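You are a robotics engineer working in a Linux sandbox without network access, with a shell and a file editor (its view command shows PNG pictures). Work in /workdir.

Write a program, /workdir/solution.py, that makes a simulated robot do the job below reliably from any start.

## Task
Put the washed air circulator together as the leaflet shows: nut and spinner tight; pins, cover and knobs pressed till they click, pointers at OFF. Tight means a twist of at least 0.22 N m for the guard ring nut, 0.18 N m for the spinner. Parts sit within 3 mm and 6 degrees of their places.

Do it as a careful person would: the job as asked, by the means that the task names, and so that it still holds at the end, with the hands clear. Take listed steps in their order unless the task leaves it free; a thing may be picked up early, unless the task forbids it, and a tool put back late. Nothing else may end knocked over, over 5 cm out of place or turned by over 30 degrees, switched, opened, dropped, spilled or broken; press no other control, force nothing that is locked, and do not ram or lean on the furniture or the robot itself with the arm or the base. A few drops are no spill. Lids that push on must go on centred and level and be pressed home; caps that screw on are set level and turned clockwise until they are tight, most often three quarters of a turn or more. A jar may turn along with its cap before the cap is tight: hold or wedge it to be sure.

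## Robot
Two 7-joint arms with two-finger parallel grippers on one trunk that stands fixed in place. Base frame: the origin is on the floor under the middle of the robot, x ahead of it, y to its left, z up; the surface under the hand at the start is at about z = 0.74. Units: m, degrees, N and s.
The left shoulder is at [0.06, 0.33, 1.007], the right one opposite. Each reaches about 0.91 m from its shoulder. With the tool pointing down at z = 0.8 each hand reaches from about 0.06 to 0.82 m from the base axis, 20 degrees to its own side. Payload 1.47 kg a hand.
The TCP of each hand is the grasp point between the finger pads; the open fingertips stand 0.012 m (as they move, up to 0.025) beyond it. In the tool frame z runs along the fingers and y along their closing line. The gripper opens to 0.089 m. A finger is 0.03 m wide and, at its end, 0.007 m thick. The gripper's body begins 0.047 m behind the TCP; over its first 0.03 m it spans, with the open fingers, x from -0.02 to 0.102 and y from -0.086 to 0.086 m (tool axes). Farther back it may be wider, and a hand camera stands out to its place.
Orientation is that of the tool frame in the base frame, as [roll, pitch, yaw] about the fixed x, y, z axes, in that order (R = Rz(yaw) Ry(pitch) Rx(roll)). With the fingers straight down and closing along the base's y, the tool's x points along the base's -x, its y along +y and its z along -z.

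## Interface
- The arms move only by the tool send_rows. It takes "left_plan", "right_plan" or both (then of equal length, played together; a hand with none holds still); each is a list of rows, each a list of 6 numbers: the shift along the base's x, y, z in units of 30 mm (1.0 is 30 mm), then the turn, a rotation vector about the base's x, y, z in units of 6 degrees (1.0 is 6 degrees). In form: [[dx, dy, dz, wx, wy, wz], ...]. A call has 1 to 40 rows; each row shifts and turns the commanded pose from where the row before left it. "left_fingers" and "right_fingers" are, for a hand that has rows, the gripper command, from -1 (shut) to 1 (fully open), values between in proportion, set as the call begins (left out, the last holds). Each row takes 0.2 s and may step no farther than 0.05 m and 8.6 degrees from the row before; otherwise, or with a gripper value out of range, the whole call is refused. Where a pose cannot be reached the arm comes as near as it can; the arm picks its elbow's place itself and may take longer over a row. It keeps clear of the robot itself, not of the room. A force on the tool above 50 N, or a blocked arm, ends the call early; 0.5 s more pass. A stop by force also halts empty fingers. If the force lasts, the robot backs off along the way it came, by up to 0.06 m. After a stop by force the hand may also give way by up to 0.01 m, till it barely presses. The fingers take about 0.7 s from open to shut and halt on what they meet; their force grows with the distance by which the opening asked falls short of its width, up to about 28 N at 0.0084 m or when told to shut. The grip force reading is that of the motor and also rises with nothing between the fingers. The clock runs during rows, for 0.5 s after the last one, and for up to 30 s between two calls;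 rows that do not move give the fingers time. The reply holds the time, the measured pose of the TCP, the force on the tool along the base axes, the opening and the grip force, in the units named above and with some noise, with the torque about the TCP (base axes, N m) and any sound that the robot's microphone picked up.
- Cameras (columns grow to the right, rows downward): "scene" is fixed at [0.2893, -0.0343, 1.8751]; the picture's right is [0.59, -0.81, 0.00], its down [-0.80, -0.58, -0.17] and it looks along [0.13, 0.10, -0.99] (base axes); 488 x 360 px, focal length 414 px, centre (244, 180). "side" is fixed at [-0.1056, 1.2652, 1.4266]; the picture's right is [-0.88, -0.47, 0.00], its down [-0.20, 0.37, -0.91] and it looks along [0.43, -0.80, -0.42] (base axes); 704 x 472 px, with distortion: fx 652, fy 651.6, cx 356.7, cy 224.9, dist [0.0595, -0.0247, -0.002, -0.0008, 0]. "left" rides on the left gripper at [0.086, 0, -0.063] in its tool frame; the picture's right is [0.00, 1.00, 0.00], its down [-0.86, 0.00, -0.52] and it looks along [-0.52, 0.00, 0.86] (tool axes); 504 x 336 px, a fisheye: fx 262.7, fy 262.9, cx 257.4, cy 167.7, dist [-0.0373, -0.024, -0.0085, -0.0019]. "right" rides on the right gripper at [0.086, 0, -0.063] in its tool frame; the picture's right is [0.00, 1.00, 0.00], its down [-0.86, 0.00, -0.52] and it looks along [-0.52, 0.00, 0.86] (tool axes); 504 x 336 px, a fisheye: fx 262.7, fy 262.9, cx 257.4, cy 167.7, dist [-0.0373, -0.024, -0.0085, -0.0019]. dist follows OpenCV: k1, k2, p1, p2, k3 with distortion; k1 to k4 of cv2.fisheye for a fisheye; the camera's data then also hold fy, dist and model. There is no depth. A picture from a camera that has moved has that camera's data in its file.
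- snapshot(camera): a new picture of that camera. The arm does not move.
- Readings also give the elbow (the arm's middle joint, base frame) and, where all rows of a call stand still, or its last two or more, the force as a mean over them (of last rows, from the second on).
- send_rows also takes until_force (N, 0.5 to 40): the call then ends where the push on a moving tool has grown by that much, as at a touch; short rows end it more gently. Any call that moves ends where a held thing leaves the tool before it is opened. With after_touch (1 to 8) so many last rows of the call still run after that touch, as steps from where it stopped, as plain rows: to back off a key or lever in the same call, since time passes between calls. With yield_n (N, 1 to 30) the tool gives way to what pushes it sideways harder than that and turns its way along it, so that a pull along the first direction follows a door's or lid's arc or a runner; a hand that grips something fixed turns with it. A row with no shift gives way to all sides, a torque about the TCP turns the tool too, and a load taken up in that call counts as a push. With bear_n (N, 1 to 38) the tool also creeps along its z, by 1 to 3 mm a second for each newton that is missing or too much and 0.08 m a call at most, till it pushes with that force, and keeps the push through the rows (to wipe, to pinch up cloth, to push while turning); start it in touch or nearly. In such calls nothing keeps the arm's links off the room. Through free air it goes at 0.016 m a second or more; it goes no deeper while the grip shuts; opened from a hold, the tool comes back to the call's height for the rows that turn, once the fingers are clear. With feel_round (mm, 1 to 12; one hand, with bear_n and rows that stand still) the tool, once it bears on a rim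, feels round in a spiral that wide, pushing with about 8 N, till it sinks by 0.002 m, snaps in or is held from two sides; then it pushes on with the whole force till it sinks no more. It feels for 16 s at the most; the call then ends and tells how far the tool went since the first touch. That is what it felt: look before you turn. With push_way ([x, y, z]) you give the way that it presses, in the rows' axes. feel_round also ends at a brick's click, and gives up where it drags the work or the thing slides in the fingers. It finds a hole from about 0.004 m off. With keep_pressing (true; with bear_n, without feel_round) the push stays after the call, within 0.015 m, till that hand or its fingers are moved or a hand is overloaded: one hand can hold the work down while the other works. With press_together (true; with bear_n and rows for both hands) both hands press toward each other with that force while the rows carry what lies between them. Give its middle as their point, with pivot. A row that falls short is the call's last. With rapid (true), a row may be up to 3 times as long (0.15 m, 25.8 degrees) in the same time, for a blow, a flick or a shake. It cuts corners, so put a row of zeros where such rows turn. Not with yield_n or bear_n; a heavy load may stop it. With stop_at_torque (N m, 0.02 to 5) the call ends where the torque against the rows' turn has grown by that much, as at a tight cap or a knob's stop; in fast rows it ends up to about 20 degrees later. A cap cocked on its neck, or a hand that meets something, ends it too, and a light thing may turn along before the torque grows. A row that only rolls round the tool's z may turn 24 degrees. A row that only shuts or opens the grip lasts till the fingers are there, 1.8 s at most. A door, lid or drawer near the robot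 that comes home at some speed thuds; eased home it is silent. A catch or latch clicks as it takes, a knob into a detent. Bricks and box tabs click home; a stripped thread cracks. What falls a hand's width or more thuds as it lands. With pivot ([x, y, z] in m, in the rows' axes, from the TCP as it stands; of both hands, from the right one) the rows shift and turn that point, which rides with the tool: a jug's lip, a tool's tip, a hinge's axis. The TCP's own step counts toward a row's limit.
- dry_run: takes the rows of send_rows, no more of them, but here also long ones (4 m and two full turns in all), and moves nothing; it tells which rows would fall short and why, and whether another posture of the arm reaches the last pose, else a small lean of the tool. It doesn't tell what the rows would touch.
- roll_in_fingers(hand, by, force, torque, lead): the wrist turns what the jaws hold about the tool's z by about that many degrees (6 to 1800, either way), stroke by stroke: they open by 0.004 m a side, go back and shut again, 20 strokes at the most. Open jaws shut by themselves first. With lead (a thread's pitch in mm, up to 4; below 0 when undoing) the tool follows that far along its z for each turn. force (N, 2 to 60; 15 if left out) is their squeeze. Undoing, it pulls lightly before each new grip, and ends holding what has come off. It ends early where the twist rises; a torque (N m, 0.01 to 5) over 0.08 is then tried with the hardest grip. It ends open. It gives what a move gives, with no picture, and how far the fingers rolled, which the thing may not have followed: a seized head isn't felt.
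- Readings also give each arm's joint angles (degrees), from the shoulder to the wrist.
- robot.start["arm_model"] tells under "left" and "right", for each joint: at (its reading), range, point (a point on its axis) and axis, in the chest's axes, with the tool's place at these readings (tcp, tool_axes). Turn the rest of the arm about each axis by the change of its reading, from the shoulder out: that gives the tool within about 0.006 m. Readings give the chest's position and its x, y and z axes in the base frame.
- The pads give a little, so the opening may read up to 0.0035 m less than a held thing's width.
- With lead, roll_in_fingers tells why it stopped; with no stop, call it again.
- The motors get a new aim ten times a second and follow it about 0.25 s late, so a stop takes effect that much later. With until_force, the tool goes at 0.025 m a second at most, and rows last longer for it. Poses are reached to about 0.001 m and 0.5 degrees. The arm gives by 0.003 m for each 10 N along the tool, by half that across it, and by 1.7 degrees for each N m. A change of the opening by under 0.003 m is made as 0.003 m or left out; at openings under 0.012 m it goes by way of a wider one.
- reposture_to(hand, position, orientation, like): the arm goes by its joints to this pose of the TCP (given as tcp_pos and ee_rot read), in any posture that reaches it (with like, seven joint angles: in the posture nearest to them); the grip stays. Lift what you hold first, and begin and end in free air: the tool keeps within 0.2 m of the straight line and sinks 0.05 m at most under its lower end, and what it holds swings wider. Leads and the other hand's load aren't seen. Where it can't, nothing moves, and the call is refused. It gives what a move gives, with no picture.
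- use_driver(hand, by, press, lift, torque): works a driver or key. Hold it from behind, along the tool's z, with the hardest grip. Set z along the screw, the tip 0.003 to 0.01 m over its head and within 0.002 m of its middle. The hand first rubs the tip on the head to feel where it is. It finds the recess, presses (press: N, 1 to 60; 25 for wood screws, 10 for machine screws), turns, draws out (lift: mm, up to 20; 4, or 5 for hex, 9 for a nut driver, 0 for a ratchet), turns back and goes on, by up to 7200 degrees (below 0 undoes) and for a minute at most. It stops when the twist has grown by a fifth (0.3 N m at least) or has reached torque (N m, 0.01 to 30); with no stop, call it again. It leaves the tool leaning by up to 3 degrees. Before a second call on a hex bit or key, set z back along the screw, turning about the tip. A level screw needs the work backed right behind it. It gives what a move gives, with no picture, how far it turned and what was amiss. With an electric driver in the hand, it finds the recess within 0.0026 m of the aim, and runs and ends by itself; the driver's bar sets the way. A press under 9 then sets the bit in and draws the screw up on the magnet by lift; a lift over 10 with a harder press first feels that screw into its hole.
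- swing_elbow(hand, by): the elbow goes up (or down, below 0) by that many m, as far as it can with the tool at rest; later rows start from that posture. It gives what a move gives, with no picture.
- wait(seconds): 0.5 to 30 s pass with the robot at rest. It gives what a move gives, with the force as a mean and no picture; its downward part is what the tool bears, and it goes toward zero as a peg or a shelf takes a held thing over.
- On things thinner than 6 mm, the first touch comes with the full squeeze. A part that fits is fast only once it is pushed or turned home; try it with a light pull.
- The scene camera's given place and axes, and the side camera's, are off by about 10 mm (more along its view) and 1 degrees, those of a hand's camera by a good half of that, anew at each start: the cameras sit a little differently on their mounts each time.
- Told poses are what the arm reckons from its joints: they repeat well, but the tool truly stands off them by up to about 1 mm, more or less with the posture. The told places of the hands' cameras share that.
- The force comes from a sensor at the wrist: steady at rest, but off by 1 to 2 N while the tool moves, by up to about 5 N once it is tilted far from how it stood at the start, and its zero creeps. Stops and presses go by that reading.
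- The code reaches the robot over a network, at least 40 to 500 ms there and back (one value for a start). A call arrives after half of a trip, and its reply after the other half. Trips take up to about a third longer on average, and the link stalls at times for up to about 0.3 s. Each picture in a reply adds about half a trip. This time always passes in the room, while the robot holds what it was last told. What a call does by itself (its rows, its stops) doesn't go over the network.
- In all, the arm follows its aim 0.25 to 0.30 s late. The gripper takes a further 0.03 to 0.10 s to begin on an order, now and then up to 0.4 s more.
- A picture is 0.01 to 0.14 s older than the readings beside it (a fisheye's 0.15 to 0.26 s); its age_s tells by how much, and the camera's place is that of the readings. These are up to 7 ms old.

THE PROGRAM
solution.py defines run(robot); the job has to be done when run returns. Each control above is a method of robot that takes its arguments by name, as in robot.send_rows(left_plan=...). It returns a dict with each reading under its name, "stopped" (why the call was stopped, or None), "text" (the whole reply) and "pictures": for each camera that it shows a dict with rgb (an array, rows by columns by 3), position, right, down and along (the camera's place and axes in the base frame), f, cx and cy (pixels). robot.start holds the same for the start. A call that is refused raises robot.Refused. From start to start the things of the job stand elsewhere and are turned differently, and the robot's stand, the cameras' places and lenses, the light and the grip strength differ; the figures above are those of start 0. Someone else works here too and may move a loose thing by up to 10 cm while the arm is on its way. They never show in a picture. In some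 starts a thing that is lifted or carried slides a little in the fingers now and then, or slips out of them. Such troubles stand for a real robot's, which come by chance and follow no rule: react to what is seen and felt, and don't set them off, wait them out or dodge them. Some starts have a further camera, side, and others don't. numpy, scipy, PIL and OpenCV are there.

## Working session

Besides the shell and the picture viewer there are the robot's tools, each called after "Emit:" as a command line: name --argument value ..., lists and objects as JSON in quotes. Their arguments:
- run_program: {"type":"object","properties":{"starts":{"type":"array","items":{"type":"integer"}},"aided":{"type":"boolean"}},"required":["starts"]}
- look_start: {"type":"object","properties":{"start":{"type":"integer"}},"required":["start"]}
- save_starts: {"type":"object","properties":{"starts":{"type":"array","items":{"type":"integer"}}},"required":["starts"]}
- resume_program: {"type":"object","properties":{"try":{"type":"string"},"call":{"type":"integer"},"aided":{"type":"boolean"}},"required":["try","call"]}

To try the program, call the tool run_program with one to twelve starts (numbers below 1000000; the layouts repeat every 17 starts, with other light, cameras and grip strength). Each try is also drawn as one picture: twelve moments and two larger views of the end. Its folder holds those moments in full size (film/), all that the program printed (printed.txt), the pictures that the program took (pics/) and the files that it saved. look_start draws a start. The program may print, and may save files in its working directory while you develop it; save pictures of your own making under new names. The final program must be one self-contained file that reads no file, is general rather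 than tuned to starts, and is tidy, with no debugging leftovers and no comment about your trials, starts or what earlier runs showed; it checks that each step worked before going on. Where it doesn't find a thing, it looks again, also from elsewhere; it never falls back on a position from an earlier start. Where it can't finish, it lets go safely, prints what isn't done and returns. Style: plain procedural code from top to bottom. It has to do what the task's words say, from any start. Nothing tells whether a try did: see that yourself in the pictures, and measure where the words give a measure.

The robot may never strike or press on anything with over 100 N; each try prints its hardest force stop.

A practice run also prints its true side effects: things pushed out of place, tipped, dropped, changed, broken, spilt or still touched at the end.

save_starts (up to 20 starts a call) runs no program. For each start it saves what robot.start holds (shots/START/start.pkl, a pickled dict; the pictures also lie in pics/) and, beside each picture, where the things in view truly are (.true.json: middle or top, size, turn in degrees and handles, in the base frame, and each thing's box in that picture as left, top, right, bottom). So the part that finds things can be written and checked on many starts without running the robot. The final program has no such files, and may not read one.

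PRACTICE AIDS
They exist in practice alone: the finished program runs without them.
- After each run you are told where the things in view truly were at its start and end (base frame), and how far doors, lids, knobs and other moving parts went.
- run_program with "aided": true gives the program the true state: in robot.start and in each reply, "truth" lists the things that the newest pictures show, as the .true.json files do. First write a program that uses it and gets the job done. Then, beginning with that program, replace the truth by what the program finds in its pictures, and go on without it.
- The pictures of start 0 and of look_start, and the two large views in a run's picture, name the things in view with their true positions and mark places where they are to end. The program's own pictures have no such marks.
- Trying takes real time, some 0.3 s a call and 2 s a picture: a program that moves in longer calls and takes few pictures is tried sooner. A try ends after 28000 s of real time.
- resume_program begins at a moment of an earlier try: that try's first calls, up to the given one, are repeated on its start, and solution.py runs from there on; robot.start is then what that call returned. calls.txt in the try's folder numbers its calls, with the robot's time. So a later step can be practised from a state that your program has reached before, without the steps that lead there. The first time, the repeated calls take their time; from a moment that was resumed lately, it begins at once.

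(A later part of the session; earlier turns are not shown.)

```bash
cd /workdir; python -c "import scipy,cv2,numpy;print(scipy.__version__,cv2.__version__,numpy.__version__)"; for S in 1 7 10 15; do echo == $S; awk '/> insert/{on=1;n=0} on{print; n++} /> let_go|! insert/{on=0}' runs/023_start$S/log.txt | grep -E " o 0\.01[34]|in hand.*tilt|> insert" | awk '$1>1000' | cut -c1-150 | tail -32; done
```

```text
1.16.1 4.12.0 2.3.5
== 1
2028.7 #1176     . send r 2  (0.4898 -0.2102 0.7951 s15 l-38) F [-0.3, -0.9, 0.5] Tz -0.06 o 0.0136 q3 30 q7 12 ey -0.336  
2029.9 #1177     . send r 2  (0.4898 -0.2103 0.7951 s15 l-38) F [-0.2, -0.9, 0.5] Tz -0.07 o 0.0136 q3 30 q7 12 ey -0.336  
2031.1 #1178     . send r 2  (0.4901 -0.2103 0.7924 s15 l-38) F [0.2, -1.0, 2.8] Tz -0.06 o 0.0136 q3 30 q7 12 ey -0.335  
2032.3 #1179     . send r 2  (0.4902 -0.2102 0.7905 s15 l-38) F [0.1, -0.7, 0.5] Tz -0.06 o 0.0136 q3 30 q7 12 ey -0.335  
2033.6 #1180     . send r 2  (0.4901 -0.2100 0.7874 s15 l-38) F [-0.2, -1.0, 0.7] Tz -0.07 o 0.0136 q3 30 q7 13 ey -0.335  
2034.8 #1181     . send r 2  (0.4900 -0.2102 0.7855 s15 l-38) F [-0.3, -1.1, 0.2] Tz -0.08 o 0.0136 q3 30 q7 13 ey -0.335  
2090.6 #1216    > insert right 0.003 0.0015
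2093.7 #1217     . send r 9  (0.4590 -0.2159 1.0313 s0 l40) F [-0.6, 1.3, -1.1] Tz -0.12 o 0.0136 q3 -4 q7 42 ey -0.383  
2096.4 #1218     . repo r 0  (0.6647 0.1699 1.0314 s45 l40) F [-1.4, 1.4, -1.1] Tz -0.18 o 0.0136 q3 2 q7 -9 ey -0.195  
2098.2 #1219     . send r 5  (0.6639 0.1688 0.9421 s45 l40) F [-1.2, 0.9, -1.3] Tz -0.13 o 0.0136 q3 3 q7 -10 ey -0.188  
2098.2 #1220       in hand [-23.7  -0.6  38.6] err [-0.7  0.  -0.2] true [0.669, 0.174, 0.911] yaw -19.0/-45 tilt 0/0
2100.2 #1221     . send r 3 {'until_force': 6} (0.6645 0.1691 0.9333 s45 l40) F [-1.28, 1.17, -1.14] Tz -0.15 o 0.0136 q3 4 q7 -11 ey -0.187  
2101.3 #1222     . send r 2  (0.6643 0.1694 0.9315 s45 l40) F [-1.1, 1.2, -1.3] Tz -0.15 o 0.0136 q3 4 q7 -11 ey -0.186  
2102.5 #1223     . send r 2  (0.6651 0.1700 0.9296 s45 l40) F [-1.0, 1.5, -1.3] Tz -0.16 o 0.0136 q3 4 q7 -11 ey -0.186  
2103.7 #1224     . send r 2  (0.6645 0.1693 0.9277 s45 l40) F [-1.4, 1.3, -1.2] Tz -0.18 o 0.0136 q3 4 q7 -11 ey -0.186  
2104.8 #1225     . send r 2  (0.6645 0.1695 0.9269 s45 l40) F [-0.7, 1.9, 0.9] Tz -0.17 o 0.0136 q3 4 q7 -11 ey -0.186  
2106.0 #1226     . send r 2  (0.6647 0.1695 0.9264 s45 l40) F [-1.4, 1.2, 2.2] Tz -0.17 o 0.0136 q3 4 q7 -11 ey -0.186  
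2107.2 #1227     . send r 2  (0.6647 0.1695 0.9261 s45 l40) F [-1.6, 1.1, 3.0] Tz -0.18 o 0.0136 q3 4 q7 -11 ey -0.186  
2108.4 #1228    . send r 2  (0.6645 0.1697 0.9252 s45 l40) F [-2.3, 0.5, 4.4] Tz -0.17 o 0.0136 q3 4 q7 -11 ey -0.185  
2109.5 #1229    . send r 2  (0.6645 0.1697 0.9248 s45 l41) F [-2.2, -0.4, 5.4] Tz -0.16 o 0.0136 q3 4 q7 -11 ey -0.185  
2110.7 #1230    . send r 2  (0.6644 0.1694 0.9219 s45 l41) F [-1.3, 1.6, 4.5] Tz -0.17 o 0.0136 q3 4 q7 -11 ey -0.185  
2111.8 #1231    . send r 2  (0.6643 0.1694 0.9219 s45 l41) F [-1.1, 0.7, 6.1] Tz -0.17 o 0.0136 q3 4 q7 -11 ey -0.185  
2113.0 #1232    . send r 2  (0.6643 0.1693 0.9219 s45 l41) F [-2.5, 0.4, 7.8] Tz -0.16 o 0.0136 q3 4 q7 -11 ey -0.186  
2114.2 #1233    . send r 2  (0.6643 0.1694 0.9215 s45 l41) F [-2.6, -0.6, 9.4] Tz -0.17 o 0.0136 q3 4 q7 -11 ey -0.185  
2115.4 #1234    . send r 2  (0.6642 0.1692 0.9214 s45 l41) F [-1.9, 1.1, 10.0] Tz -0.16 o 0.0136 q3 4 q7 -12 ey -0.186  
2116.6 #1235    . send r 2  (0.6642 0.1692 0.9211 s45 l41) F [-2.0, 0.2, 11.6] Tz -0.17 o 0.0136 q3 4 q7 -11 ey -0.186  
2117.8 #1236    . send r 2  (0.6642 0.1691 0.9207 s45 l41) F [-3.5, -0.1, 13.5] Tz -0.18 o 0.0136 q3 4 q7 -12 ey -0.186  
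2119.1 #1237    . send r 2  (0.6638 0.1690 0.9205 s45 l42) F [-1.6, 0.4, 14.9] Tz -0.15 o 0.0136 q3 4 q7 -12 ey -0.186  
2120.3 #1238    . send r 2  (0.6638 0.1690 0.9203 s45 l42) F [-1.6, 0.3, 15.8] Tz -0.16 o 0.0136 q3 4 q7 -12 ey -0.186  
2121.4 #1239    . send r 2  (0.6637 0.1688 0.9200 s45 l42) F [-1.5, 1.6, 17.2] Tz -0.17 o 0.0136 q3 4 q7 -12 ey -0.187  
2122.6 #1240    . send r 2  (0.6634 0.1686 0.9196 s45 l42) F [-1.7, 0.6, 18.8] Tz -0.16 o 0.0136 q3 4 q7 -12 ey -0.186  
2123.8 #1241    . send r 2  (0.6634 0.1686 0.9196 s45 l42) F [-1.7, 0.5, 19.0] Tz -0.16 o 0.0136 q3 4 q7 -12 ey -0.186  
== 7
1265.2 #757     . send r 19  (0.4824 -0.2074 0.8037 s14 l-38) F [-0.6, 0.1, 0.5] Tz 0.03 o 0.0134 q3 29 q7 13 ey -0.334  
1265.2 #758       in hand [ 2.3  0.2 39.1] err [1.9 0.1 0.9] true [0.459, -0.213, 0.784] yaw 23.0/-256 tilt 1/1
1266.8 #759     . send r 3 {'until_force': 6} (0.4833 -0.2063 0.7962 s14 l-38) F [-0.53, 0.18, 0.43] Tz 0.02 o 0.0134 q3 29 q7 12 ey -0.334  
1267.8 #760     . send r 2  (0.4830 -0.2078 0.7938 s14 l-38) F [-0.6, 0.2, 0.6] Tz 0.03 o 0.0134 q3 29 q7 12 ey -0.334  
1268.8 #761     . send r 2  (0.4832 -0.2060 0.7930 s14 l-38) F [-0.6, 0.1, 0.5] Tz 0.03 o 0.0134 q3 29 q7 12 ey -0.334  
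1269.9 #762     . send r 2  (0.4834 -0.2072 0.7914 s14 l-38) F [0.1, 1.3, 2.3] Tz 0.02 o 0.0134 q3 29 q7 12 ey -0.334  
1270.9 #763     . send r 2  (0.4833 -0.2070 0.7887 s14 l-38) F [0.7, -0.6, 0.7] Tz 0.06 o 0.0134 q3 28 q7 12 ey -0.334  
1272.0 #764     . send r 2  (0.4828 -0.2067 0.7863 s14 l-38) F [-0.4, 0.1, 0.6] Tz 0.02 o 0.0134 q3 28 q7 12 ey -0.334  
1273.0 #765     . send r 2  (0.4829 -0.2069 0.7847 s14 l-38) F [-0.5, 0.3, 0.7] Tz 0.04 o 0.0134 q3 28 q7 12 ey -0.334  
1274.0 #766     . send r 2  (0.4829 -0.2069 0.7847 s14 l-38) F [-0.6, 0.3, 0.6] Tz 0.04 o 0.0134 q3 28 q7 12 ey -0.334  
1275.1 #767     . send r 2  (0.4831 -0.2068 0.7837 s14 l-38) F [-0.5, 0.3, 0.6] Tz 0.04 o 0.0134 q3 28 q7 12 ey -0.334  
1325.8 #801    > insert right 0.003 0.0015
1331.9 #802     . send r 26  (0.6617 -0.0084 0.9374 s89 l8) F [-0.2, 0.4, -0.8] Tz 0.02 o 0.0134 q3 9 q7 -62 ey -0.238  
1331.9 #803       in hand [ 8.3 -0.4 42. ] err [-0.2 -0.2  0.5] true [0.662, 0.006, 0.91] yaw 113.0/-1 tilt 0/0
1333.5 #804     . send r 3 {'until_force': 6} (0.6597 -0.0085 0.9294 s89 l8) F [-0.21, 0.34, -0.8] Tz 0.01 o 0.0134 q3 9 q7 -63 ey -0.239  
1334.5 #805     . send r 2  (0.6612 -0.0085 0.9274 s89 l8) F [-0.2, 0.5, -0.8] Tz 0.01 o 0.0134 q3 9 q7 -63 ey -0.238  
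1335.6 #806     . send r 2  (0.6611 -0.0084 0.9252 s89 l8) F [-0.1, 0.3, -0.8] Tz 0.01 o 0.0134 q3 9 q7 -63 ey -0.238  
1336.6 #807     . send r 2  (0.6607 -0.0078 0.9237 s89 l8) F [1.0, 0.3, 0.1] Tz 0.0 o 0.0134 q3 9 q7 -63 ey -0.238  
1337.7 #808     . send r 2  (0.6609 -0.0078 0.9228 s89 l8) F [0.0, -0.1, 1.9] Tz 0.01 o 0.0134 q3 9 q7 -63 ey -0.238  
1338.7 #809     . send r 2  (0.6610 -0.0079 0.9223 s89 l8) F [-1.6, 0.1, 3.8] Tz 0.03 o 0.0134 q3 9 q7 -63 ey -0.239  
1339.8 #810    . send r 2  (0.6608 -0.0081 0.9220 s89 l8) F [0.5, 0.5, 4.7] Tz 0.01 o 0.0134 q3 9 q7 -63 ey -0.239  
1340.8 #811    . send r 2  (0.6609 -0.0080 0.9214 s89 l8) F [-1.7, -1.0, 7.0] Tz 0.03 o 0.0134 q3 9 q7 -63 ey -0.239  
1341.8 #812    . send r 2  (0.6608 -0.0081 0.9211 s89 l8) F [-1.3, -0.7, 8.0] Tz 0.04 o 0.0134 q3 9 q7 -63 ey -0.239  
1342.9 #813    . send r 2  (0.6606 -0.0084 0.9182 s89 l9) F [1.0, 0.9, 6.3] Tz -0.01 o 0.0134 q3 9 q7 -63 ey -0.240  
1343.9 #814    . send r 2  (0.6608 -0.0084 0.9182 s89 l9) F [-2.7, -0.6, 9.4] Tz 0.05 o 0.0134 q3 9 q7 -63 ey -0.240  
1345.0 #815    . send r 2  (0.6606 -0.0084 0.9180 s89 l9) F [-0.8, -0.1, 10.9] Tz 0.03 o 0.0134 q3 9 q7 -63 ey -0.240  
1346.0 #816    . send r 2  (0.6606 -0.0085 0.9177 s89 l9) F [-1.6, -0.7, 13.1] Tz 0.03 o 0.0134 q3 9 q7 -63 ey -0.241  
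1347.0 #817    . send r 2  (0.6605 -0.0085 0.9174 s89 l9) F [-1.5, -0.5, 14.7] Tz 0.03 o 0.0134 q3 9 q7 -63 ey -0.241  
1348.1 #818    . send r 2  (0.6605 -0.0085 0.9171 s89 l9) F [-1.9, -0.7, 15.8] Tz 0.03 o 0.0134 q3 9 q7 -63 ey -0.241  
1349.2 #819    . send r 2  (0.6604 -0.0085 0.9167 s89 l9) F [-1.1, 0.2, 17.8] Tz 0.03 o 0.0134 q3 9 q7 -63 ey -0.242  
1350.2 #820    . send r 2  (0.6604 -0.0085 0.9165 s89 l9) F [-1.4, 0.1, 19.2] Tz 0.03 o 0.0134 q3 9 q7 -63 ey -0.242  
1351.2 #821    . send r 2  (0.6602 -0.0086 0.9164 s89 l9) F [0.5, 0.3, 19.9] Tz 0.02 o 0.0134 q3 9 q7 -63 ey -0.243  
== 10
1573.2 #857     . send r 19  (0.4605 -0.2350 0.8243 s17 l-21) F [2.2, 1.0, 0.2] Tz 0.04 o 0.0137 q3 44 q7 10 ey -0.365 stopped in row 15 (right hand):
1644.6 #902    > insert right 0.006 0.0025
1649.0 #903     . send r 19  (0.4780 -0.2204 0.8278 s18 l-9) F [2.3, 0.6, -0.1] Tz 0.0 o 0.0133 q3 49 q7 9 ey -0.359 stopped in row 13 (right hand): t
1784.1 #986    > insert right 0.006 0.0025
1788.9 #987     . send r 19  (0.4402 -0.2488 0.8033 s16 l-38) F [2.7, 1.2, 0.8] Tz 0.06 o 0.0137 q3 35 q7 11 ey -0.362  {'hardest press of base, trunk
1788.9 #988       in hand [ 2.4  0.1 38.5] err [-0.7  0.2  0.9] true [0.42, -0.255, 0.784] yaw 4.0/-255 tilt 2/0
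1791.1 #989     . send r 3 {'until_force': 6} (0.4413 -0.2487 0.7960 s16 l-38) F [3.0, 0.95, 0.76] Tz 0.02 o 0.0137 q3 35 q7 11 ey -0.362  {'hardest p
1792.3 #990     . send r 2  (0.4402 -0.2490 0.7938 s16 l-38) F [2.9, 1.1, 0.7] Tz 0.05 o 0.0137 q3 35 q7 12 ey -0.363  {'hardest press of base, trunk 
1793.6 #991     . send r 2  (0.4410 -0.2479 0.7920 s16 l-38) F [2.7, 1.0, 1.1] Tz 0.03 o 0.0137 q3 35 q7 12 ey -0.362  {'hardest press of base, trunk 
1794.8 #992     . send r 2  (0.4397 -0.2481 0.7900 s16 l-38) F [3.1, 1.0, 0.7] Tz 0.02 o 0.0137 q3 34 q7 12 ey -0.363  {'hardest press of base, trunk 
1796.1 #993     . send r 2  (0.4412 -0.2488 0.7879 s16 l-38) F [2.9, 1.4, 0.5] Tz 0.07 o 0.0137 q3 34 q7 12 ey -0.363  {'hardest press of base, trunk 
1797.3 #994     . send r 2  (0.4410 -0.2479 0.7858 s16 l-38) F [3.0, 1.1, 0.4] Tz 0.04 o 0.0137 q3 34 q7 12 ey -0.363  {'hardest press of base, trunk 
1798.6 #995     . send r 2  (0.4399 -0.2482 0.7840 s16 l-38) F [2.7, 1.2, 0.5] Tz 0.05 o 0.0137 q3 34 q7 12 ey -0.363  {'hardest press of base, trunk 
1858.2 #1030    > insert right 0.003 0.0015
1866.7 #1031     . send r 36  (0.6180 0.0442 0.9395 s90 l0) F [2.1, 0.5, 0.3] Tz 0.01 o 0.0137 q3 15 q7 -51 ey -0.209  {'hardest press of base, trunk 
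1866.7 #1032       in hand [10.7  0.4 42.4] err [ 0.3 -0.1 -0.4] true [0.618, 0.055, 0.911] yaw 155.0/60 tilt 1/0
1868.8 #1033     . send r 3 {'until_force': 6} (0.6180 0.0444 0.9315 s90 l0) F [2.35, 0.36, 0.27] Tz 0.01 o 0.0137 q3 15 q7 -52 ey -0.210  {'hardest p
1870.1 #1034     . send r 2  (0.6180 0.0440 0.9289 s90 l0) F [2.1, 0.2, 0.1] Tz 0.01 o 0.0137 q3 15 q7 -52 ey -0.210  {'hardest press of base, trunk o
1871.3 #1035     . send r 2  (0.6181 0.0441 0.9270 s90 l0) F [2.3, 0.2, 0.3] Tz 0.0 o 0.0137 q3 15 q7 -52 ey -0.210  {'hardest press of base, trunk or
1872.6 #1036     . send r 2  (0.6171 0.0438 0.9255 s90 l0) F [2.4, 0.3, 0.3] Tz 0.01 o 0.0137 q3 15 q7 -52 ey -0.211  {'hardest press of base, trunk o
1873.8 #1037     . send r 2  (0.6182 0.0443 0.9234 s90 l0) F [2.1, 0.2, 0.1] Tz 0.0 o 0.0137 q3 15 q7 -52 ey -0.211  {'hardest press of base, trunk or
1875.1 #1038     . send r 2  (0.6180 0.0442 0.9224 s90 l0) F [2.2, 0.3, 0.2] Tz 0.01 o 0.0137 q3 15 q7 -52 ey -0.211  {'hardest press of base, trunk o
1876.3 #1039    . send r 2  (0.6182 0.0442 0.9222 s90 l0) F [1.8, 1.1, 3.0] Tz 0.02 o 0.0137 q3 15 q7 -52 ey -0.211  {'hardest press of base, trunk or
1877.6 #1040    . send r 2  (0.6181 0.0442 0.9222 s90 l0) F [0.7, -0.9, 5.6] Tz 0.02 o 0.0137 q3 15 q7 -52 ey -0.211  {'hardest press of base, trunk o
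1878.8 #1041    . send r 2  (0.6179 0.0441 0.9222 s90 l0) F [2.0, -0.5, 7.5] Tz 0.01 o 0.0137 q3 15 q7 -52 ey -0.212  {'hardest press of base, trunk o
1880.1 #1042    . send r 2  (0.6179 0.0440 0.9221 s90 l1) F [0.8, -0.4, 9.7] Tz 0.03 o 0.0137 q3 15 q7 -52 ey -0.213  {'hardest press of base, trunk o
1881.3 #1043    . send r 2  (0.6177 0.0439 0.9221 s90 l1) F [1.7, -0.2, 11.9] Tz 0.01 o 0.0137 q3 15 q7 -52 ey -0.214  {'hardest press of base, trunk 
1882.5 #1044    . send r 2  (0.6177 0.0438 0.9221 s90 l1) F [0.8, -0.7, 14.6] Tz 0.03 o 0.0137 q3 15 q7 -52 ey -0.214  {'hardest press of base, trunk 
1883.8 #1045    . send r 2  (0.6176 0.0437 0.9221 s90 l1) F [1.7, -0.1, 15.9] Tz 0.01 o 0.0137 q3 15 q7 -52 ey -0.215  {'hardest press of base, trunk 
1885.0 #1046    . send r 2  (0.6177 0.0437 0.9220 s90 l1) F [0.8, -0.8, 18.2] Tz 0.02 o 0.0137 q3 15 q7 -52 ey -0.215  {'hardest press of base, trunk 
1886.3 #1047    . send r 2  (0.6175 0.0435 0.9218 s90 l1) F [2.1, 0.0, 18.8] Tz 0.01 o 0.0137 q3 15 q7 -52 ey -0.216  {'hardest press of base, trunk o
1887.5 #1048    . send r 2  (0.6176 0.0435 0.9217 s90 l1) F [1.2, -0.8, 21.1] Tz 0.02 o 0.0137 q3 15 q7 -52 ey -0.216  {'hardest press of base, trunk 
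== 15
1033.2 #579    > insert right 0.005 0.002
1039.7 #581       in hand [-28.7   0.3  64.4] err [ 1.7 -0.7  1.9] true [0.661, 0.09, 0.919] yaw -89.0/-89 tilt 0/1
1121.4 #635    > insert right 0.003 0.0015
1127.7 #636     . send r 26  (0.5630 0.0843 0.9376 s15 l-0) F [0.6, -0.1, 0.1] Tz 0.0 o 0.0137 q3 12 q7 28 ey -0.200  
1127.7 #637       in hand [10.7 -0.3 41.4] err [ 1.1  0.4 -0.3] true [0.572, 0.087, 0.91] yaw -60.0/-60 tilt 0/0
1129.5 #638     . send r 3 {'until_force': 6} (0.5621 0.0853 0.9307 s16 l-0) F [0.46, 0.14, 0.0] Tz 0.01 o 0.0137 q3 12 q7 28 ey -0.200  
1130.6 #639     . send r 2  (0.5627 0.0861 0.9291 s16 l-0) F [0.4, 0.0, -0.2] Tz 0.0 o 0.0137 q3 12 q7 28 ey -0.199  
1131.7 #640     . send r 2  (0.5620 0.0851 0.9272 s16 l-0) F [0.4, -0.1, 0.0] Tz -0.01 o 0.0137 q3 12 q7 28 ey -0.200  
1132.8 #641     . send r 2  (0.5630 0.0845 0.9251 s16 l-0) F [0.2, 0.1, 0.1] Tz 0.0 o 0.0137 q3 12 q7 28 ey -0.200  
1134.0 #642     . send r 2  (0.5628 0.0858 0.9238 s16 l-0) F [1.2, 0.5, 1.5] Tz 0.0 o 0.0137 q3 12 q7 28 ey -0.199  
1135.1 #643     . send r 2  (0.5628 0.0861 0.9229 s16 l-0) F [0.2, -0.4, 3.7] Tz 0.0 o 0.0137 q3 12 q7 28 ey -0.199  
1136.2 #644     . send r 2  (0.5628 0.0861 0.9226 s16 l0) F [-0.3, -0.7, 4.5] Tz 0.0 o 0.0137 q3 12 q7 28 ey -0.199  
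1137.3 #645    . send r 2  (0.5628 0.0860 0.9219 s16 l0) F [-0.1, -0.3, 5.8] Tz 0.0 o 0.0137 q3 12 q7 28 ey -0.200  
1138.5 #646    . send r 2  (0.5628 0.0859 0.9193 s16 l0) F [0.5, 0.2, 4.7] Tz 0.01 o 0.0137 q3 12 q7 28 ey -0.200  
1139.6 #647    . send r 2  (0.5628 0.0859 0.9192 s16 l0) F [-0.2, -0.8, 6.7] Tz 0.01 o 0.0137 q3 12 q7 28 ey -0.200  
1140.7 #648    . send r 2  (0.5628 0.0858 0.9188 s16 l0) F [-2.2, -0.9, 9.1] Tz 0.01 o 0.0137 q3 12 q7 28 ey -0.200  
1141.8 #649    . send r 2  (0.5625 0.0858 0.9184 s16 l1) F [-0.5, -0.4, 10.8] Tz 0.0 o 0.0137 q3 12 q7 28 ey -0.201  
1142.9 #650    . send r 2  (0.5625 0.0858 0.9181 s16 l1) F [-1.0, -1.0, 12.5] Tz 0.0 o 0.0137 q3 12 q7 28 ey -0.201  
1144.0 #651    . send r 2  (0.5624 0.0858 0.9176 s16 l1) F [-0.5, -0.4, 13.5] Tz 0.0 o 0.0137 q3 12 q7 28 ey -0.202  
1145.2 #652    . send r 2  (0.5624 0.0858 0.9172 s16 l1) F [-1.5, -1.4, 16.3] Tz 0.0 o 0.0137 q3 12 q7 28 ey -0.202  
1146.3 #653    . send r 2  (0.5624 0.0857 0.9168 s16 l1) F [-0.4, 0.1, 17.1] Tz 0.01 o 0.0137 q3 12 q7 28 ey -0.203  
1147.4 #654    . send r 2  (0.5623 0.0857 0.9164 s16 l1) F [-0.2, -1.0, 19.2] Tz 0.0 o 0.0137 q3 12 q7 28 ey -0.203  
1148.5 #655    . send r 2  (0.5625 0.0861 0.9122 s16 l1) F [2.2, 2.3, 14.9] Tz 0.01 o 0.0137 q3 12 q7 28 ey -0.203  {'heard': 'snap'}
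```

```bash
cd /workdir; grep -n "o 0.02[12]" runs/023_start9/log.txt | awk -F: '$1>700' | head -20 | cut -c1-170; grep -n "spinner did not" runs/023_start9/log.txt
```

```text
941:1295.8 #785     . send r 1 {'right_fingers': -0.5045045045045046} (0.6536 0.0986 0.9867 s-12 l37) F [-0.5, 0.3, -0.22] Tz -0.02 o 0.022 q3 -2 q7 73 ey -0.175  
942:1296.8 #786     . send r 1  (0.6537 0.0983 1.0020 s-12 l37) F [-0.5, 0.1, -0.5] Tz 0.01 o 0.022 q3 -1 q7 71 ey -0.176  
943:1299.1 #787     . repo r 0  (0.5549 -0.2191 1.0027 s15 l8) F [-0.6, 0.4, 0.2] Tz -0.02 o 0.022 q3 -2 q7 -3 ey -0.319  
944:1301.3 #788     . send r 8  (0.5559 -0.2175 0.8316 s15 l8) F [-0.5, 0.1, -0.1] Tz -0.01 o 0.022 q3 -1 q7 -3 ey -0.302  
947:1303.3 #790      . send r 5 {'until_force': 6} (0.5552 -0.2179 0.8091 s15 l8) F [-0.45, 0.34, 0.02] Tz -0.01 o 0.022 q3 -1 q7 -4 ey -0.299  
948:1304.3 #791      . send r 2  (0.5550 -0.2190 0.8062 s15 l8) F [-0.6, 0.5, 0.0] Tz 0.0 o 0.022 q3 -1 q7 -4 ey -0.299  
949:1305.3 #792      . send r 2  (0.5556 -0.2182 0.8017 s15 l8) F [-0.7, 0.5, 0.0] Tz -0.02 o 0.022 q3 -1 q7 -4 ey -0.298  
950:1306.3 #793      . send r 2  (0.5555 -0.2181 0.7980 s15 l8) F [-0.6, -0.1, 0.1] Tz 0.0 o 0.022 q3 -1 q7 -4 ey -0.298  
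951:1307.3 #794      . send r 2  (0.5554 -0.2182 0.7939 s15 l8) F [-0.2, 0.3, -0.2] Tz -0.01 o 0.022 q3 -1 q7 -4 ey -0.297  
952:1308.3 #795      . send r 2  (0.5552 -0.2182 0.7899 s15 l8) F [-0.5, 0.5, 0.3] Tz -0.02 o 0.022 q3 -1 q7 -4 ey -0.296  
953:1309.3 #796      . send r 2  (0.5551 -0.2183 0.7881 s15 l8) F [-0.4, -0.1, 0.0] Tz 0.0 o 0.022 q3 -1 q7 -4 ey -0.296  
954:1310.3 #797      . send r 2  (0.5559 -0.2173 0.7869 s15 l8) F [-0.2, -0.3, 0.0] Tz 0.0 o 0.022 q3 -1 q7 -4 ey -0.296  
988:1341.6 #823     . send r 1 {'right_fingers': -0.5135135135135135} (0.6056 0.0872 0.9154 s13 l8) F [-0.28, 0.34, 0.54] Tz -0.01 o 0.0211 q3 5 q7 29 ey -0.191  
989:1343.4 #824     . send r 6  (0.6055 0.0870 0.9452 s13 l8) F [-0.6, -0.3, 0.0] Tz -0.01 o 0.0211 q3 5 q7 28 ey -0.192  
991:1344.6 #825    . send r 1  (0.6055 0.0867 0.9543 s13 l8) F [-0.8, 0.3, 0.1] Tz -0.01 o 0.0211 q3 5 q7 28 ey -0.192  
992:1347.4 #826    . repo r 0  (0.5001 -0.3090 1.0003 s3 l5) F [-1.0, 0.1, 0.2] Tz 0.0 o 0.0211 q3 0 q7 -0 ey -0.330  
993:1349.3 #827    . send r 2  (0.5002 -0.3115 0.9998 s3 l5) F [-0.5, 0.2, 0.0] Tz 0.0 o 0.0211 q3 0 q7 -0 ey -0.330  
1012:1369.3 #843     . repo r 0  (0.6306 -0.0870 0.9551 s23 l25) F [-0.7, 0.1, 0.2] Tz -0.03 o 0.0211 q3 1 q7 1 ey -0.283  
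1013:1370.3 #844     . send r 2  (0.6309 -0.0870 0.9541 s23 l25) F [-1.2, 0.1, -0.1] Tz -0.03 o 0.0211 q3 1 q7 0 ey -0.284  
1072:1445.6 #894     . send r 1 {'right_fingers': -0.5045045045045046} (0.6294 -0.2665 0.8288 s6 l22) F [-0.6, 0.3, 0.02] Tz -0.02 o 0.0216 q3 18 q7 16 ey -0.348  
658: 866.0 #550     ! insert Setback('the spinner did not go into its place')
659: 866.0 #550    ! install Setback('the spinner did not go into its place')
660: 866.0 #550   ! fit_spinner Setback('the spinner did not go into its place')
```

```bash
cd /workdir; sed -n '560,660p' runs/023_start9/log.txt | cut -c1-150; sed -n '1072,1100p' runs/023_start9/log.txt | cut -c1-150
```

```text
 776.7 #463      fit spinner moved [-1.3  2.2 11.1] share 0.38 err [ 0.4  4.3 14.2] true [0.716, 0.087, 0.919] yaw -75.0/-75 tilt 2/0
 776.7 #463      fit spinner moved [-1.   1.7 13.6] share 0.43 err [ 0.7  3.8 12.7] true [0.716, 0.087, 0.919] yaw -75.0/-75 tilt 2/0
 776.7 #463      fit spinner moved [-1.3  2.3 19.3] share 0.38 err [ 0.4  4.4 14.4] true [0.716, 0.087, 0.919] yaw -75.0/-75 tilt 2/0
 776.7 #463       in hand [-14.5  -0.3  29.2] err [1.6 2.1 3.1] true [0.716, 0.087, 0.919] yaw -75.0/-75 tilt 2/0
 778.3 #464     . send r 3 {'until_force': 6} (0.7124 0.0859 0.9358 s30 l40) F [-0.68, 0.01, 0.01] Tz -0.01 o 0.0288 q3 5 q7 13 ey -0.218  
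 779.3 #465     . send r 2  (0.7124 0.0859 0.9352 s30 l40) F [-0.6, -0.1, 1.5] Tz -0.01 o 0.0288 q3 5 q7 13 ey -0.218  
 780.3 #466     . send r 2  (0.7125 0.0859 0.9352 s30 l41) F [-1.3, -0.7, 3.8] Tz 0.0 o 0.0288 q3 5 q7 13 ey -0.218  
 780.3 #466     > regard right
 780.3 #467      fit spinner moved [-1.3  2.  12.6] share 0.31 err [ 0.8  4.2 15.2] true [0.717, 0.088, 0.91] yaw -75.0/-75 tilt 1/1
 780.3 #467      fit spinner moved [-1.3  2.  16.5] share 0.34 err [ 0.8  4.1 15.1] true [0.717, 0.088, 0.91] yaw -75.0/-75 tilt 1/1
 780.3 #467      fit spinner moved [-1.   1.4 17.4] share 0.39 err [ 1.1  3.5 12. ] true [0.717, 0.088, 0.91] yaw -75.0/-75 tilt 1/1
 780.3 #467       in hand [-14.5  -0.3  29.2] err [2.1 2.2 2.6] true [0.717, 0.088, 0.91] yaw -75.0/-75 tilt 1/1
 780.3 #467     > caught right
 781.7 #468      . send r 3  (0.7120 0.0879 0.9356 s30 l41) F [-0.25, -0.41, 0.81] Tz 0.0 o 0.0288 q3 5 q7 13 ey -0.217  
 782.9 #469      . send r 3  (0.7139 0.0847 0.9360 s30 l41) F [-0.57, -0.1, 0.05] Tz -0.02 o 0.0288 q3 5 q7 13 ey -0.219  
 784.1 #470      . send r 3  (0.7136 0.0860 0.9359 s30 l41) F [-0.43, -0.13, 0.33] Tz 0.01 o 0.0288 q3 5 q7 13 ey -0.218  
 785.1 #471     . send r 2  (0.7136 0.0860 0.9360 s30 l41) F [-0.4, -0.4, 0.4] Tz 0.02 o 0.0288 q3 5 q7 13 ey -0.218  
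 786.1 #472     . send r 2  (0.7138 0.0861 0.9361 s30 l40) F [-0.8, 0.1, 0.4] Tz -0.04 o 0.0288 q3 6 q7 12 ey -0.219  
 787.1 #473     . send r 2  (0.7128 0.0865 0.9352 s30 l40) F [-0.9, -0.4, 2.9] Tz -0.02 o 0.0288 q3 6 q7 13 ey -0.218  
 788.1 #474     . send r 2  (0.7129 0.0866 0.9352 s30 l40) F [-1.0, -0.6, 3.8] Tz -0.01 o 0.0288 q3 6 q7 13 ey -0.218  
 789.1 #475     . send r 2  (0.7129 0.0866 0.9352 s30 l40) F [-0.4, 0.0, 1.1] Tz -0.02 o 0.0288 q3 6 q7 12 ey -0.218  
 790.2 #476     . send r 2  (0.7120 0.0871 0.9353 s30 l40) F [-0.3, 0.0, 0.8] Tz -0.02 o 0.0288 q3 6 q7 13 ey -0.218  
 791.2 #477     . send r 2  (0.7122 0.0872 0.9352 s30 l40) F [0.0, 0.3, 3.1] Tz -0.01 o 0.0288 q3 5 q7 13 ey -0.218  
 792.2 #478     . send r 2  (0.7123 0.0873 0.9352 s30 l40) F [-1.0, -0.7, 4.9] Tz 0.0 o 0.0288 q3 5 q7 13 ey -0.218  
 793.2 #479     . send r 2  (0.7123 0.0873 0.9353 s30 l40) F [-0.1, 0.3, 1.2] Tz -0.02 o 0.0288 q3 6 q7 13 ey -0.218  
 794.2 #480     . send r 2  (0.7117 0.0862 0.9353 s30 l40) F [-0.6, 0.0, 1.0] Tz 0.01 o 0.0288 q3 6 q7 13 ey -0.218  
 795.2 #481     . send r 2  (0.7114 0.0863 0.9352 s30 l40) F [0.3, -0.5, 3.4] Tz -0.01 o 0.0288 q3 5 q7 13 ey -0.218  
 796.2 #482     . send r 2  (0.7114 0.0863 0.9352 s30 l40) F [-0.8, -0.6, 4.1] Tz -0.02 o 0.0288 q3 5 q7 13 ey -0.218  
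 797.2 #483     . send r 2  (0.7113 0.0864 0.9353 s30 l40) F [-0.6, -0.3, 1.2] Tz 0.0 o 0.0288 q3 6 q7 13 ey -0.218  
 798.2 #484     . send r 2  (0.7118 0.0852 0.9352 s30 l40) F [-0.7, 0.0, 0.6] Tz -0.01 o 0.0288 q3 6 q7 12 ey -0.219  
 799.2 #485     . send r 2  (0.7114 0.0853 0.9352 s30 l40) F [-0.4, -0.7, 3.0] Tz -0.03 o 0.0288 q3 5 q7 13 ey -0.219  
 800.2 #486     . send r 2  (0.7115 0.0855 0.9351 s30 l40) F [-1.6, -1.1, 4.7] Tz -0.01 o 0.0288 q3 5 q7 13 ey -0.219  
 801.2 #487     . send r 2  (0.7114 0.0855 0.9352 s30 l40) F [-0.8, -0.3, 1.2] Tz 0.0 o 0.0288 q3 6 q7 13 ey -0.219  
 802.3 #488     . send r 2  (0.7123 0.0850 0.9352 s30 l40) F [-0.9, -0.3, 0.8] Tz -0.01 o 0.0288 q3 6 q7 12 ey -0.219  
 803.3 #489     . send r 2  (0.7123 0.0850 0.9352 s30 l40) F [0.1, 0.5, 3.7] Tz 0.01 o 0.0288 q3 6 q7 12 ey -0.219  
 804.3 #490     . send r 2  (0.7122 0.0849 0.9353 s30 l40) F [-0.6, -0.4, 1.4] Tz 0.02 o 0.0288 q3 6 q7 12 ey -0.219  
 805.3 #491     . send r 2  (0.7136 0.0852 0.9351 s30 l40) F [-0.6, -0.4, 0.3] Tz 0.02 o 0.0288 q3 6 q7 12 ey -0.219  
 806.3 #492     . send r 2  (0.7133 0.0854 0.9351 s30 l40) F [0.7, -0.7, 2.7] Tz 0.03 o 0.0288 q3 5 q7 13 ey -0.218  
 807.3 #493     . send r 2  (0.7134 0.0855 0.9351 s30 l40) F [-0.9, -1.1, 4.6] Tz 0.03 o 0.0288 q3 6 q7 12 ey -0.218  
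 807.3 #493     > caught right
 808.5 #494      . send r 3  (0.7130 0.0876 0.9352 s30 l40) F [-0.16, -0.43, 1.17] Tz -0.04 o 0.0288 q3 5 q7 13 ey -0.217  
 809.7 #495      . send r 3  (0.7144 0.0843 0.9354 s30 l40) F [-0.62, -0.35, 0.51] Tz 0.02 o 0.0288 q3 6 q7 12 ey -0.219  
 810.9 #496      . send r 3  (0.7141 0.0855 0.9353 s30 l40) F [-0.6, -0.09, 0.09] Tz -0.01 o 0.0288 q3 6 q7 12 ey -0.218  
 811.9 #497     . send r 2  (0.7140 0.0858 0.9361 s30 l40) F [-0.5, -0.5, -0.2] Tz 0.02 o 0.0288 q3 6 q7 12 ey -0.219  
 813.0 #498     . send r 2  (0.7139 0.0883 0.9352 s30 l40) F [-0.4, -0.2, -0.2] Tz 0.02 o 0.0288 q3 5 q7 13 ey -0.217  
 814.0 #499     . send r 2  (0.7139 0.0875 0.9341 s30 l41) F [0.8, 0.7, 1.4] Tz -0.01 o 0.0288 q3 5 q7 13 ey -0.217  
 815.0 #500     . send r 2  (0.7145 0.0877 0.9313 s30 l41) F [1.9, -0.1, 1.6] Tz 0.04 o 0.0288 q3 5 q7 13 ey -0.216  
 816.0 #501     . send r 2  (0.7145 0.0877 0.9313 s30 l41) F [0.2, -1.0, 3.4] Tz 0.03 o 0.0288 q3 5 q7 13 ey -0.216  
 817.0 #502     . send r 2  (0.7145 0.0877 0.9313 s30 l41) F [-0.5, -1.3, 4.2] Tz 0.01 o 0.0288 q3 5 q7 13 ey -0.216  
 818.0 #503     . send r 2  (0.7146 0.0877 0.9313 s30 l41) F [-1.8, -0.2, 1.3] Tz 0.03 o 0.0288 q3 5 q7 13 ey -0.217  
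 819.0 #504     . send r 2  (0.7145 0.0877 0.9313 s30 l41) F [2.6, 0.5, -0.2] Tz 0.05 o 0.0288 q3 5 q7 13 ey -0.216  
 820.0 #505     . send r 2  (0.7145 0.0877 0.9313 s30 l41) F [0.9, -0.3, 2.3] Tz 0.03 o 0.0288 q3 5 q7 13 ey -0.216  
 821.0 #506     . send r 2  (0.7145 0.0877 0.9313 s30 l41) F [-1.8, -2.2, 3.8] Tz 0.01 o 0.0288 q3 5 q7 13 ey -0.216  
 822.0 #507     . send r 2  (0.7146 0.0877 0.9313 s30 l40) F [-0.2, -2.9, 0.6] Tz 0.04 o 0.0288 q3 5 q7 13 ey -0.216  
 823.0 #508     . send r 2  (0.7142 0.0876 0.9315 s30 l41) F [7.1, 0.7, -0.8] Tz 0.0 o 0.0288 q3 5 q7 13 ey -0.216  
 824.0 #509     . send r 2  (0.7145 0.0876 0.9313 s30 l41) F [1.7, -1.3, 2.4] Tz -0.04 o 0.0288 q3 5 q7 13 ey -0.216  
 825.0 #510     . send r 2  (0.7146 0.0876 0.9313 s30 l41) F [-2.4, -2.4, 4.9] Tz -0.03 o 0.0288 q3 5 q7 13 ey -0.217  
 826.0 #511     . send r 2  (0.7146 0.0876 0.9313 s30 l41) F [-2.0, -0.7, 0.8] Tz 0.0 o 0.0288 q3 5 q7 13 ey -0.217  
 827.1 #512     . send r 2  (0.7140 0.0865 0.9318 s30 l41) F [6.4, 2.7, -1.6] Tz -0.05 o 0.0288 q3 5 q7 13 ey -0.217  
 828.1 #513     . send r 2  (0.7143 0.0865 0.9316 s30 l41) F [0.8, -2.1, 3.0] Tz -0.02 o 0.0288 q3 5 q7 13 ey -0.217  
 829.1 #514     . send r 2  (0.7143 0.0865 0.9316 s30 l41) F [-1.8, -2.8, 4.7] Tz -0.03 o 0.0288 q3 5 q7 13 ey -0.217  
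 830.1 #515     . send r 2  (0.7143 0.0865 0.9316 s30 l40) F [0.4, -2.5, -0.1] Tz 0.0 o 0.0288 q3 5 q7 13 ey -0.217  
 831.1 #516     . send r 2  (0.7128 0.0847 0.9314 s30 l41) F [6.1, 0.9, -1.2] Tz -0.07 o 0.0288 q3 5 q7 13 ey -0.218  
 832.1 #517     . send r 2  (0.7128 0.0848 0.9314 s30 l40) F [-1.3, -3.1, 2.8] Tz -0.07 o 0.0288 q3 5 q7 13 ey -0.218  
 833.1 #518     . send r 2  (0.7128 0.0848 0.9315 s30 l40) F [-1.5, -1.7, 3.5] Tz -0.1 o 0.0288 q3 5 q7 13 ey -0.218  
 834.1 #519     . send r 2  (0.7129 0.0848 0.9315 s30 l40) F [-0.5, -0.2, 0.6] Tz -0.08 o 0.0288 q3 5 q7 13 ey -0.218  
 835.1 #520     . send r 2  (0.7128 0.0848 0.9315 s30 l40) F [5.2, 2.1, -1.1] Tz -0.03 o 0.0288 q3 5 q7 13 ey -0.218  
 836.2 #521     . send r 2  (0.7129 0.0848 0.9315 s30 l40) F [1.0, -0.4, 3.0] Tz -0.06 o 0.0288 q3 5 q7 13 ey -0.218  
 837.2 #522     . send r 2  (0.7129 0.0849 0.9315 s30 l40) F [-2.4, -2.2, 4.7] Tz -0.05 o 0.0288 q3 5 q7 13 ey -0.217  
 838.2 #523     . send r 2  (0.7129 0.0849 0.9315 s30 l40) F [-1.8, -1.7, 1.7] Tz -0.05 o 0.0288 q3 5 q7 13 ey -0.217  
 839.2 #524     . send r 2  (0.7127 0.0849 0.9316 s30 l40) F [5.7, 3.9, -1.1] Tz -0.05 o 0.0288 q3 5 q7 13 ey -0.218  
 840.2 #525     . send r 2  (0.7128 0.0851 0.9315 s30 l40) F [-4.2, -2.3, 3.5] Tz -0.05 o 0.0288 q3 5 q7 13 ey -0.217  
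 841.2 #526     . send r 2  (0.7128 0.0852 0.9315 s30 l40) F [-4.0, -2.0, 1.4] Tz -0.04 o 0.0288 q3 5 q7 13 ey -0.217  
 842.2 #527     . send r 2  (0.7128 0.0848 0.9316 s30 l40) F [3.9, 3.5, -0.8] Tz -0.01 o 0.0288 q3 5 q7 13 ey -0.218  
 843.2 #528     . send r 2  (0.7128 0.0850 0.9315 s30 l40) F [-3.3, -0.1, 3.3] Tz -0.04 o 0.0288 q3 5 q7 13 ey -0.217  
 844.2 #529     . send r 2  (0.7128 0.0850 0.9315 s30 l40) F [-3.2, -0.5, 4.1] Tz -0.03 o 0.0288 q3 5 q7 13 ey -0.217  
 845.2 #530     . send r 2  (0.7128 0.0850 0.9315 s30 l40) F [-0.6, 0.6, 1.0] Tz -0.02 o 0.0288 q3 5 q7 13 ey -0.217  
 846.2 #531     . send r 2  (0.7129 0.0850 0.9315 s30 l40) F [-0.4, 3.0, -1.5] Tz -0.02 o 0.0288 q3 5 q7 12 ey -0.218  
 847.2 #532     . send r 2  (0.7129 0.0850 0.9315 s30 l40) F [-4.2, 0.3, 1.9] Tz -0.02 o 0.0288 q3 5 q7 12 ey -0.218  
 848.3 #533     . send r 2  (0.7129 0.0850 0.9315 s30 l40) F [-1.1, 0.4, 3.7] Tz -0.01 o 0.0288 q3 5 q7 12 ey -0.218  
 849.3 #534     . send r 2  (0.7129 0.0850 0.9315 s30 l40) F [1.4, 1.1, -0.7] Tz -0.07 o 0.0288 q3 5 q7 12 ey -0.218  
 850.3 #535     . send r 2  (0.7130 0.0850 0.9315 s30 l40) F [-2.9, 0.7, -1.6] Tz -0.05 o 0.0288 q3 6 q7 12 ey -0.218  
 851.3 #536     . send r 2  (0.7130 0.0850 0.9315 s30 l40) F [-4.4, -0.4, 1.2] Tz -0.03 o 0.0288 q3 6 q7 12 ey -0.218  
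 852.3 #537     . send r 2  (0.7129 0.0849 0.9315 s30 l40) F [-1.8, -0.4, 3.0] Tz -0.05 o 0.0288 q3 5 q7 12 ey -0.218  
 853.3 #538     . send r 2  (0.7129 0.0849 0.9314 s30 l40) F [0.0, 1.0, 3.4] Tz -0.06 o 0.0288 q3 5 q7 12 ey -0.218  
 854.3 #539     . send r 2  (0.7128 0.0849 0.9314 s30 l40) F [-2.4, -1.0, 4.7] Tz -0.07 o 0.0288 q3 5 q7 13 ey -0.218  
 855.3 #540     . send r 2  (0.7129 0.0849 0.9314 s30 l40) F [1.4, 0.3, 0.2] Tz -0.03 o 0.0288 q3 6 q7 12 ey -0.218  
 856.3 #541     . send r 2  (0.7130 0.0850 0.9315 s30 l40) F [-6.1, -4.3, 1.7] Tz -0.06 o 0.0288 q3 6 q7 12 ey -0.218  
 857.3 #542     . send r 2  (0.7129 0.0849 0.9314 s30 l40) F [1.2, 1.7, 1.8] Tz -0.09 o 0.0288 q3 6 q7 12 ey -0.219  
 858.4 #543     . send r 2  (0.7129 0.0849 0.9314 s30 l40) F [-1.0, -0.1, 4.4] Tz -0.07 o 0.0288 q3 6 q7 12 ey -0.219  
 859.4 #544     . send r 2  (0.7129 0.0849 0.9314 s30 l40) F [-0.2, 0.4, 1.3] Tz -0.05 o 0.0288 q3 6 q7 12 ey -0.219  
 860.4 #545     . send r 2  (0.7130 0.0850 0.9315 s30 l40) F [-4.4, -3.3, 1.7] Tz -0.02 o 0.0288 q3 6 q7 12 ey -0.218  
 861.4 #546     . send r 2  (0.7130 0.0850 0.9315 s30 l40) F [-3.0, -1.7, 2.5] Tz -0.06 o 0.0288 q3 6 q7 12 ey -0.218  
 862.4 #547     . send r 2  (0.7129 0.0849 0.9314 s30 l40) F [0.3, -0.6, 4.1] Tz -0.05 o 0.0288 q3 6 q7 12 ey -0.218  
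 862.4 #547     > caught right
 863.6 #548      . send r 3  (0.7130 0.0849 0.9315 s30 l40) F [0.02, -1.95, 1.48] Tz -0.01 o 0.0288 q3 6 q7 12 ey -0.218  
 864.8 #549      . send r 3  (0.7131 0.0849 0.9315 s30 l40) F [-3.07, -1.34, 1.34] Tz 0.0 o 0.0288 q3 6 q7 12 ey -0.219  
 866.0 #550      . send r 3  (0.7131 0.0849 0.9314 s30 l40) F [-0.35, 0.23, -0.83] Tz -0.03 o 0.0288 q3 6 q7 12 ey -0.219  
 866.0 #550     ! insert Setback('the spinner did not go into its place')
 866.0 #550    ! install Setback('the spinner did not go into its place')
 866.0 #550   ! fit_spinner Setback('the spinner did not go into its place')
1445.6 #894     . send r 1 {'right_fingers': -0.5045045045045046} (0.6294 -0.2665 0.8288 s6 l22) F [-0.6, 0.3, 0.02] Tz -0.02 o 0.0216 q3 18 q7 16 ey 
1448.5 #895     . send r 11  (0.6437 -0.2655 0.8176 s7 l57) F [-0.85, -0.24, 0.66] Tz 0.03 o 0.0216 q3 -29 q7 24 ey -0.243  
1448.5 #896     fit pin 2 moved [-0.8 -0.5  0. ] share 0.85 err [-2.1 -0.1  0.4] true [0.666, -0.263, 0.751] yaw -84.0/-173 tilt 91/90
1448.5 #896     > grasp right pin 2 0.014
1450.5 #897      . send r 5 {'until_force': 6} (0.6420 -0.2658 0.7937 s7 l57) F [-0.7, -0.23, 0.12] Tz 0.06 o 0.0216 q3 -28 q7 23 ey -0.234  
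1451.6 #898      . send r 2  (0.6426 -0.2648 0.7900 s7 l57) F [-0.8, -0.4, 0.4] Tz 0.08 o 0.0216 q3 -27 q7 23 ey -0.233  
1452.6 #899      . send r 2  (0.6422 -0.2660 0.7862 s7 l57) F [-0.9, -0.2, 0.1] Tz 0.06 o 0.0216 q3 -27 q7 23 ey -0.233  
1453.6 #900      . send r 2  (0.6425 -0.2649 0.7814 s7 l57) F [-0.9, -0.4, -0.1] Tz 0.07 o 0.0216 q3 -27 q7 23 ey -0.232  
1454.6 #901      . send r 2  (0.6423 -0.2655 0.7781 s7 l57) F [-0.6, -0.1, 0.3] Tz 0.05 o 0.0216 q3 -27 q7 23 ey -0.231  
1455.6 #902      . send r 2  (0.6432 -0.2662 0.7746 s7 l57) F [-0.5, -0.1, 0.4] Tz 0.04 o 0.0216 q3 -26 q7 23 ey -0.231  
1456.6 #903      . send r 2  (0.6424 -0.2657 0.7713 s7 l57) F [-1.0, 0.3, 0.4] Tz -0.01 o 0.0216 q3 -26 q7 23 ey -0.230  
1457.6 #904      . send r 1 {'right_fingers': -1.0} (0.6424 -0.2657 0.7713 s7 l57) F [-0.94, 0.2, 0.49] Tz 0.0 o 0.0136 q3 -26 q7 23 ey -0.230  
1457.6 #904     > regard right
1457.6 #905      fit pin moved [0.2 0.  0. ] share 0.90 err [-1.8  0.8  0.4] true [0.666, -0.264, 0.751] yaw -83.0/-173 tilt 91/90
1457.6 #905       in hand [ 2.4 -0.1 40.6] err [-1.8  0.8  0.4] true [0.666, -0.264, 0.751] yaw -83.0/-173 tilt 91/90
1459.6 #906     . send r 6  (0.6422 -0.2657 0.8019 s7 l57) F [-0.8, 0.1, 0.2] Tz 0.02 o 0.0136 q3 -28 q7 23 ey -0.238  
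1459.6 #906    > insert right 0.006 0.0025
1464.3 #907     . send r 20  (0.5850 -0.2677 0.8069 s-30 l-32) F [-0.6, 0.2, -0.3] Tz 0.0 o 0.0136 q3 -0 q7 24 ey -0.330  
1464.3 #907     > regard right
1464.3 #908      fit pin moved [-0.  -0.  -0.8] share 0.60 err [-0.1  0.3  0.1] true [0.568, -0.258, 0.784] yaw -93.0/60 tilt 2/1
1464.3 #908      fit pin moved [-0.  -0.   3.2] share 0.63 err [-0.1  0.3  0.1] true [0.568, -0.258, 0.784] yaw -93.0/60 tilt 2/1
1464.3 #908      fit pin moved [ 0.1  0.1 -0.1] share 0.28 err [-0.1  0.4 -7.3] true [0.568, -0.258, 0.784] yaw -93.0/60 tilt 2/1
1464.3 #908       in hand [ 2.8 -0.  41.3] err [-0.1  0.3  0.1] true [0.568, -0.258, 0.784] yaw -93.0/60 tilt 2/1
1465.8 #909     . send r 3 {'until_force': 6} (0.5869 -0.2686 0.8008 s-30 l-33) F [-0.3, 0.2, 0.16] Tz 0.01 o 0.0136 q3 -0 q7 24 ey -0.330  
1466.8 #910     . send r 2  (0.5858 -0.2682 0.7985 s-30 l-33) F [-0.5, 0.2, -0.4] Tz 0.01 o 0.0136 q3 -0 q7 24 ey -0.330  
1467.8 #911     . send r 2  (0.5866 -0.2680 0.7962 s-30 l-33) F [-0.1, 0.4, -0.1] Tz 0.05 o 0.0136 q3 -0 q7 24 ey -0.330  
1468.8 #912     . send r 2  (0.5868 -0.2682 0.7947 s-30 l-33) F [-0.3, 0.3, -0.2] Tz 0.04 o 0.0136 q3 -0 q7 24 ey -0.330  
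1469.8 #913     . send r 2  (0.5860 -0.2682 0.7923 s-30 l-33) F [-0.5, -0.4, 0.1] Tz -0.01 o 0.0136 q3 -0 q7 24 ey -0.330  
1470.8 #914     . send r 2  (0.5860 -0.2680 0.7902 s-30 l-33) F [-0.4, 0.1, 0.1] Tz 0.02 o 0.0136 q3 -0 q7 24 ey -0.330  
```

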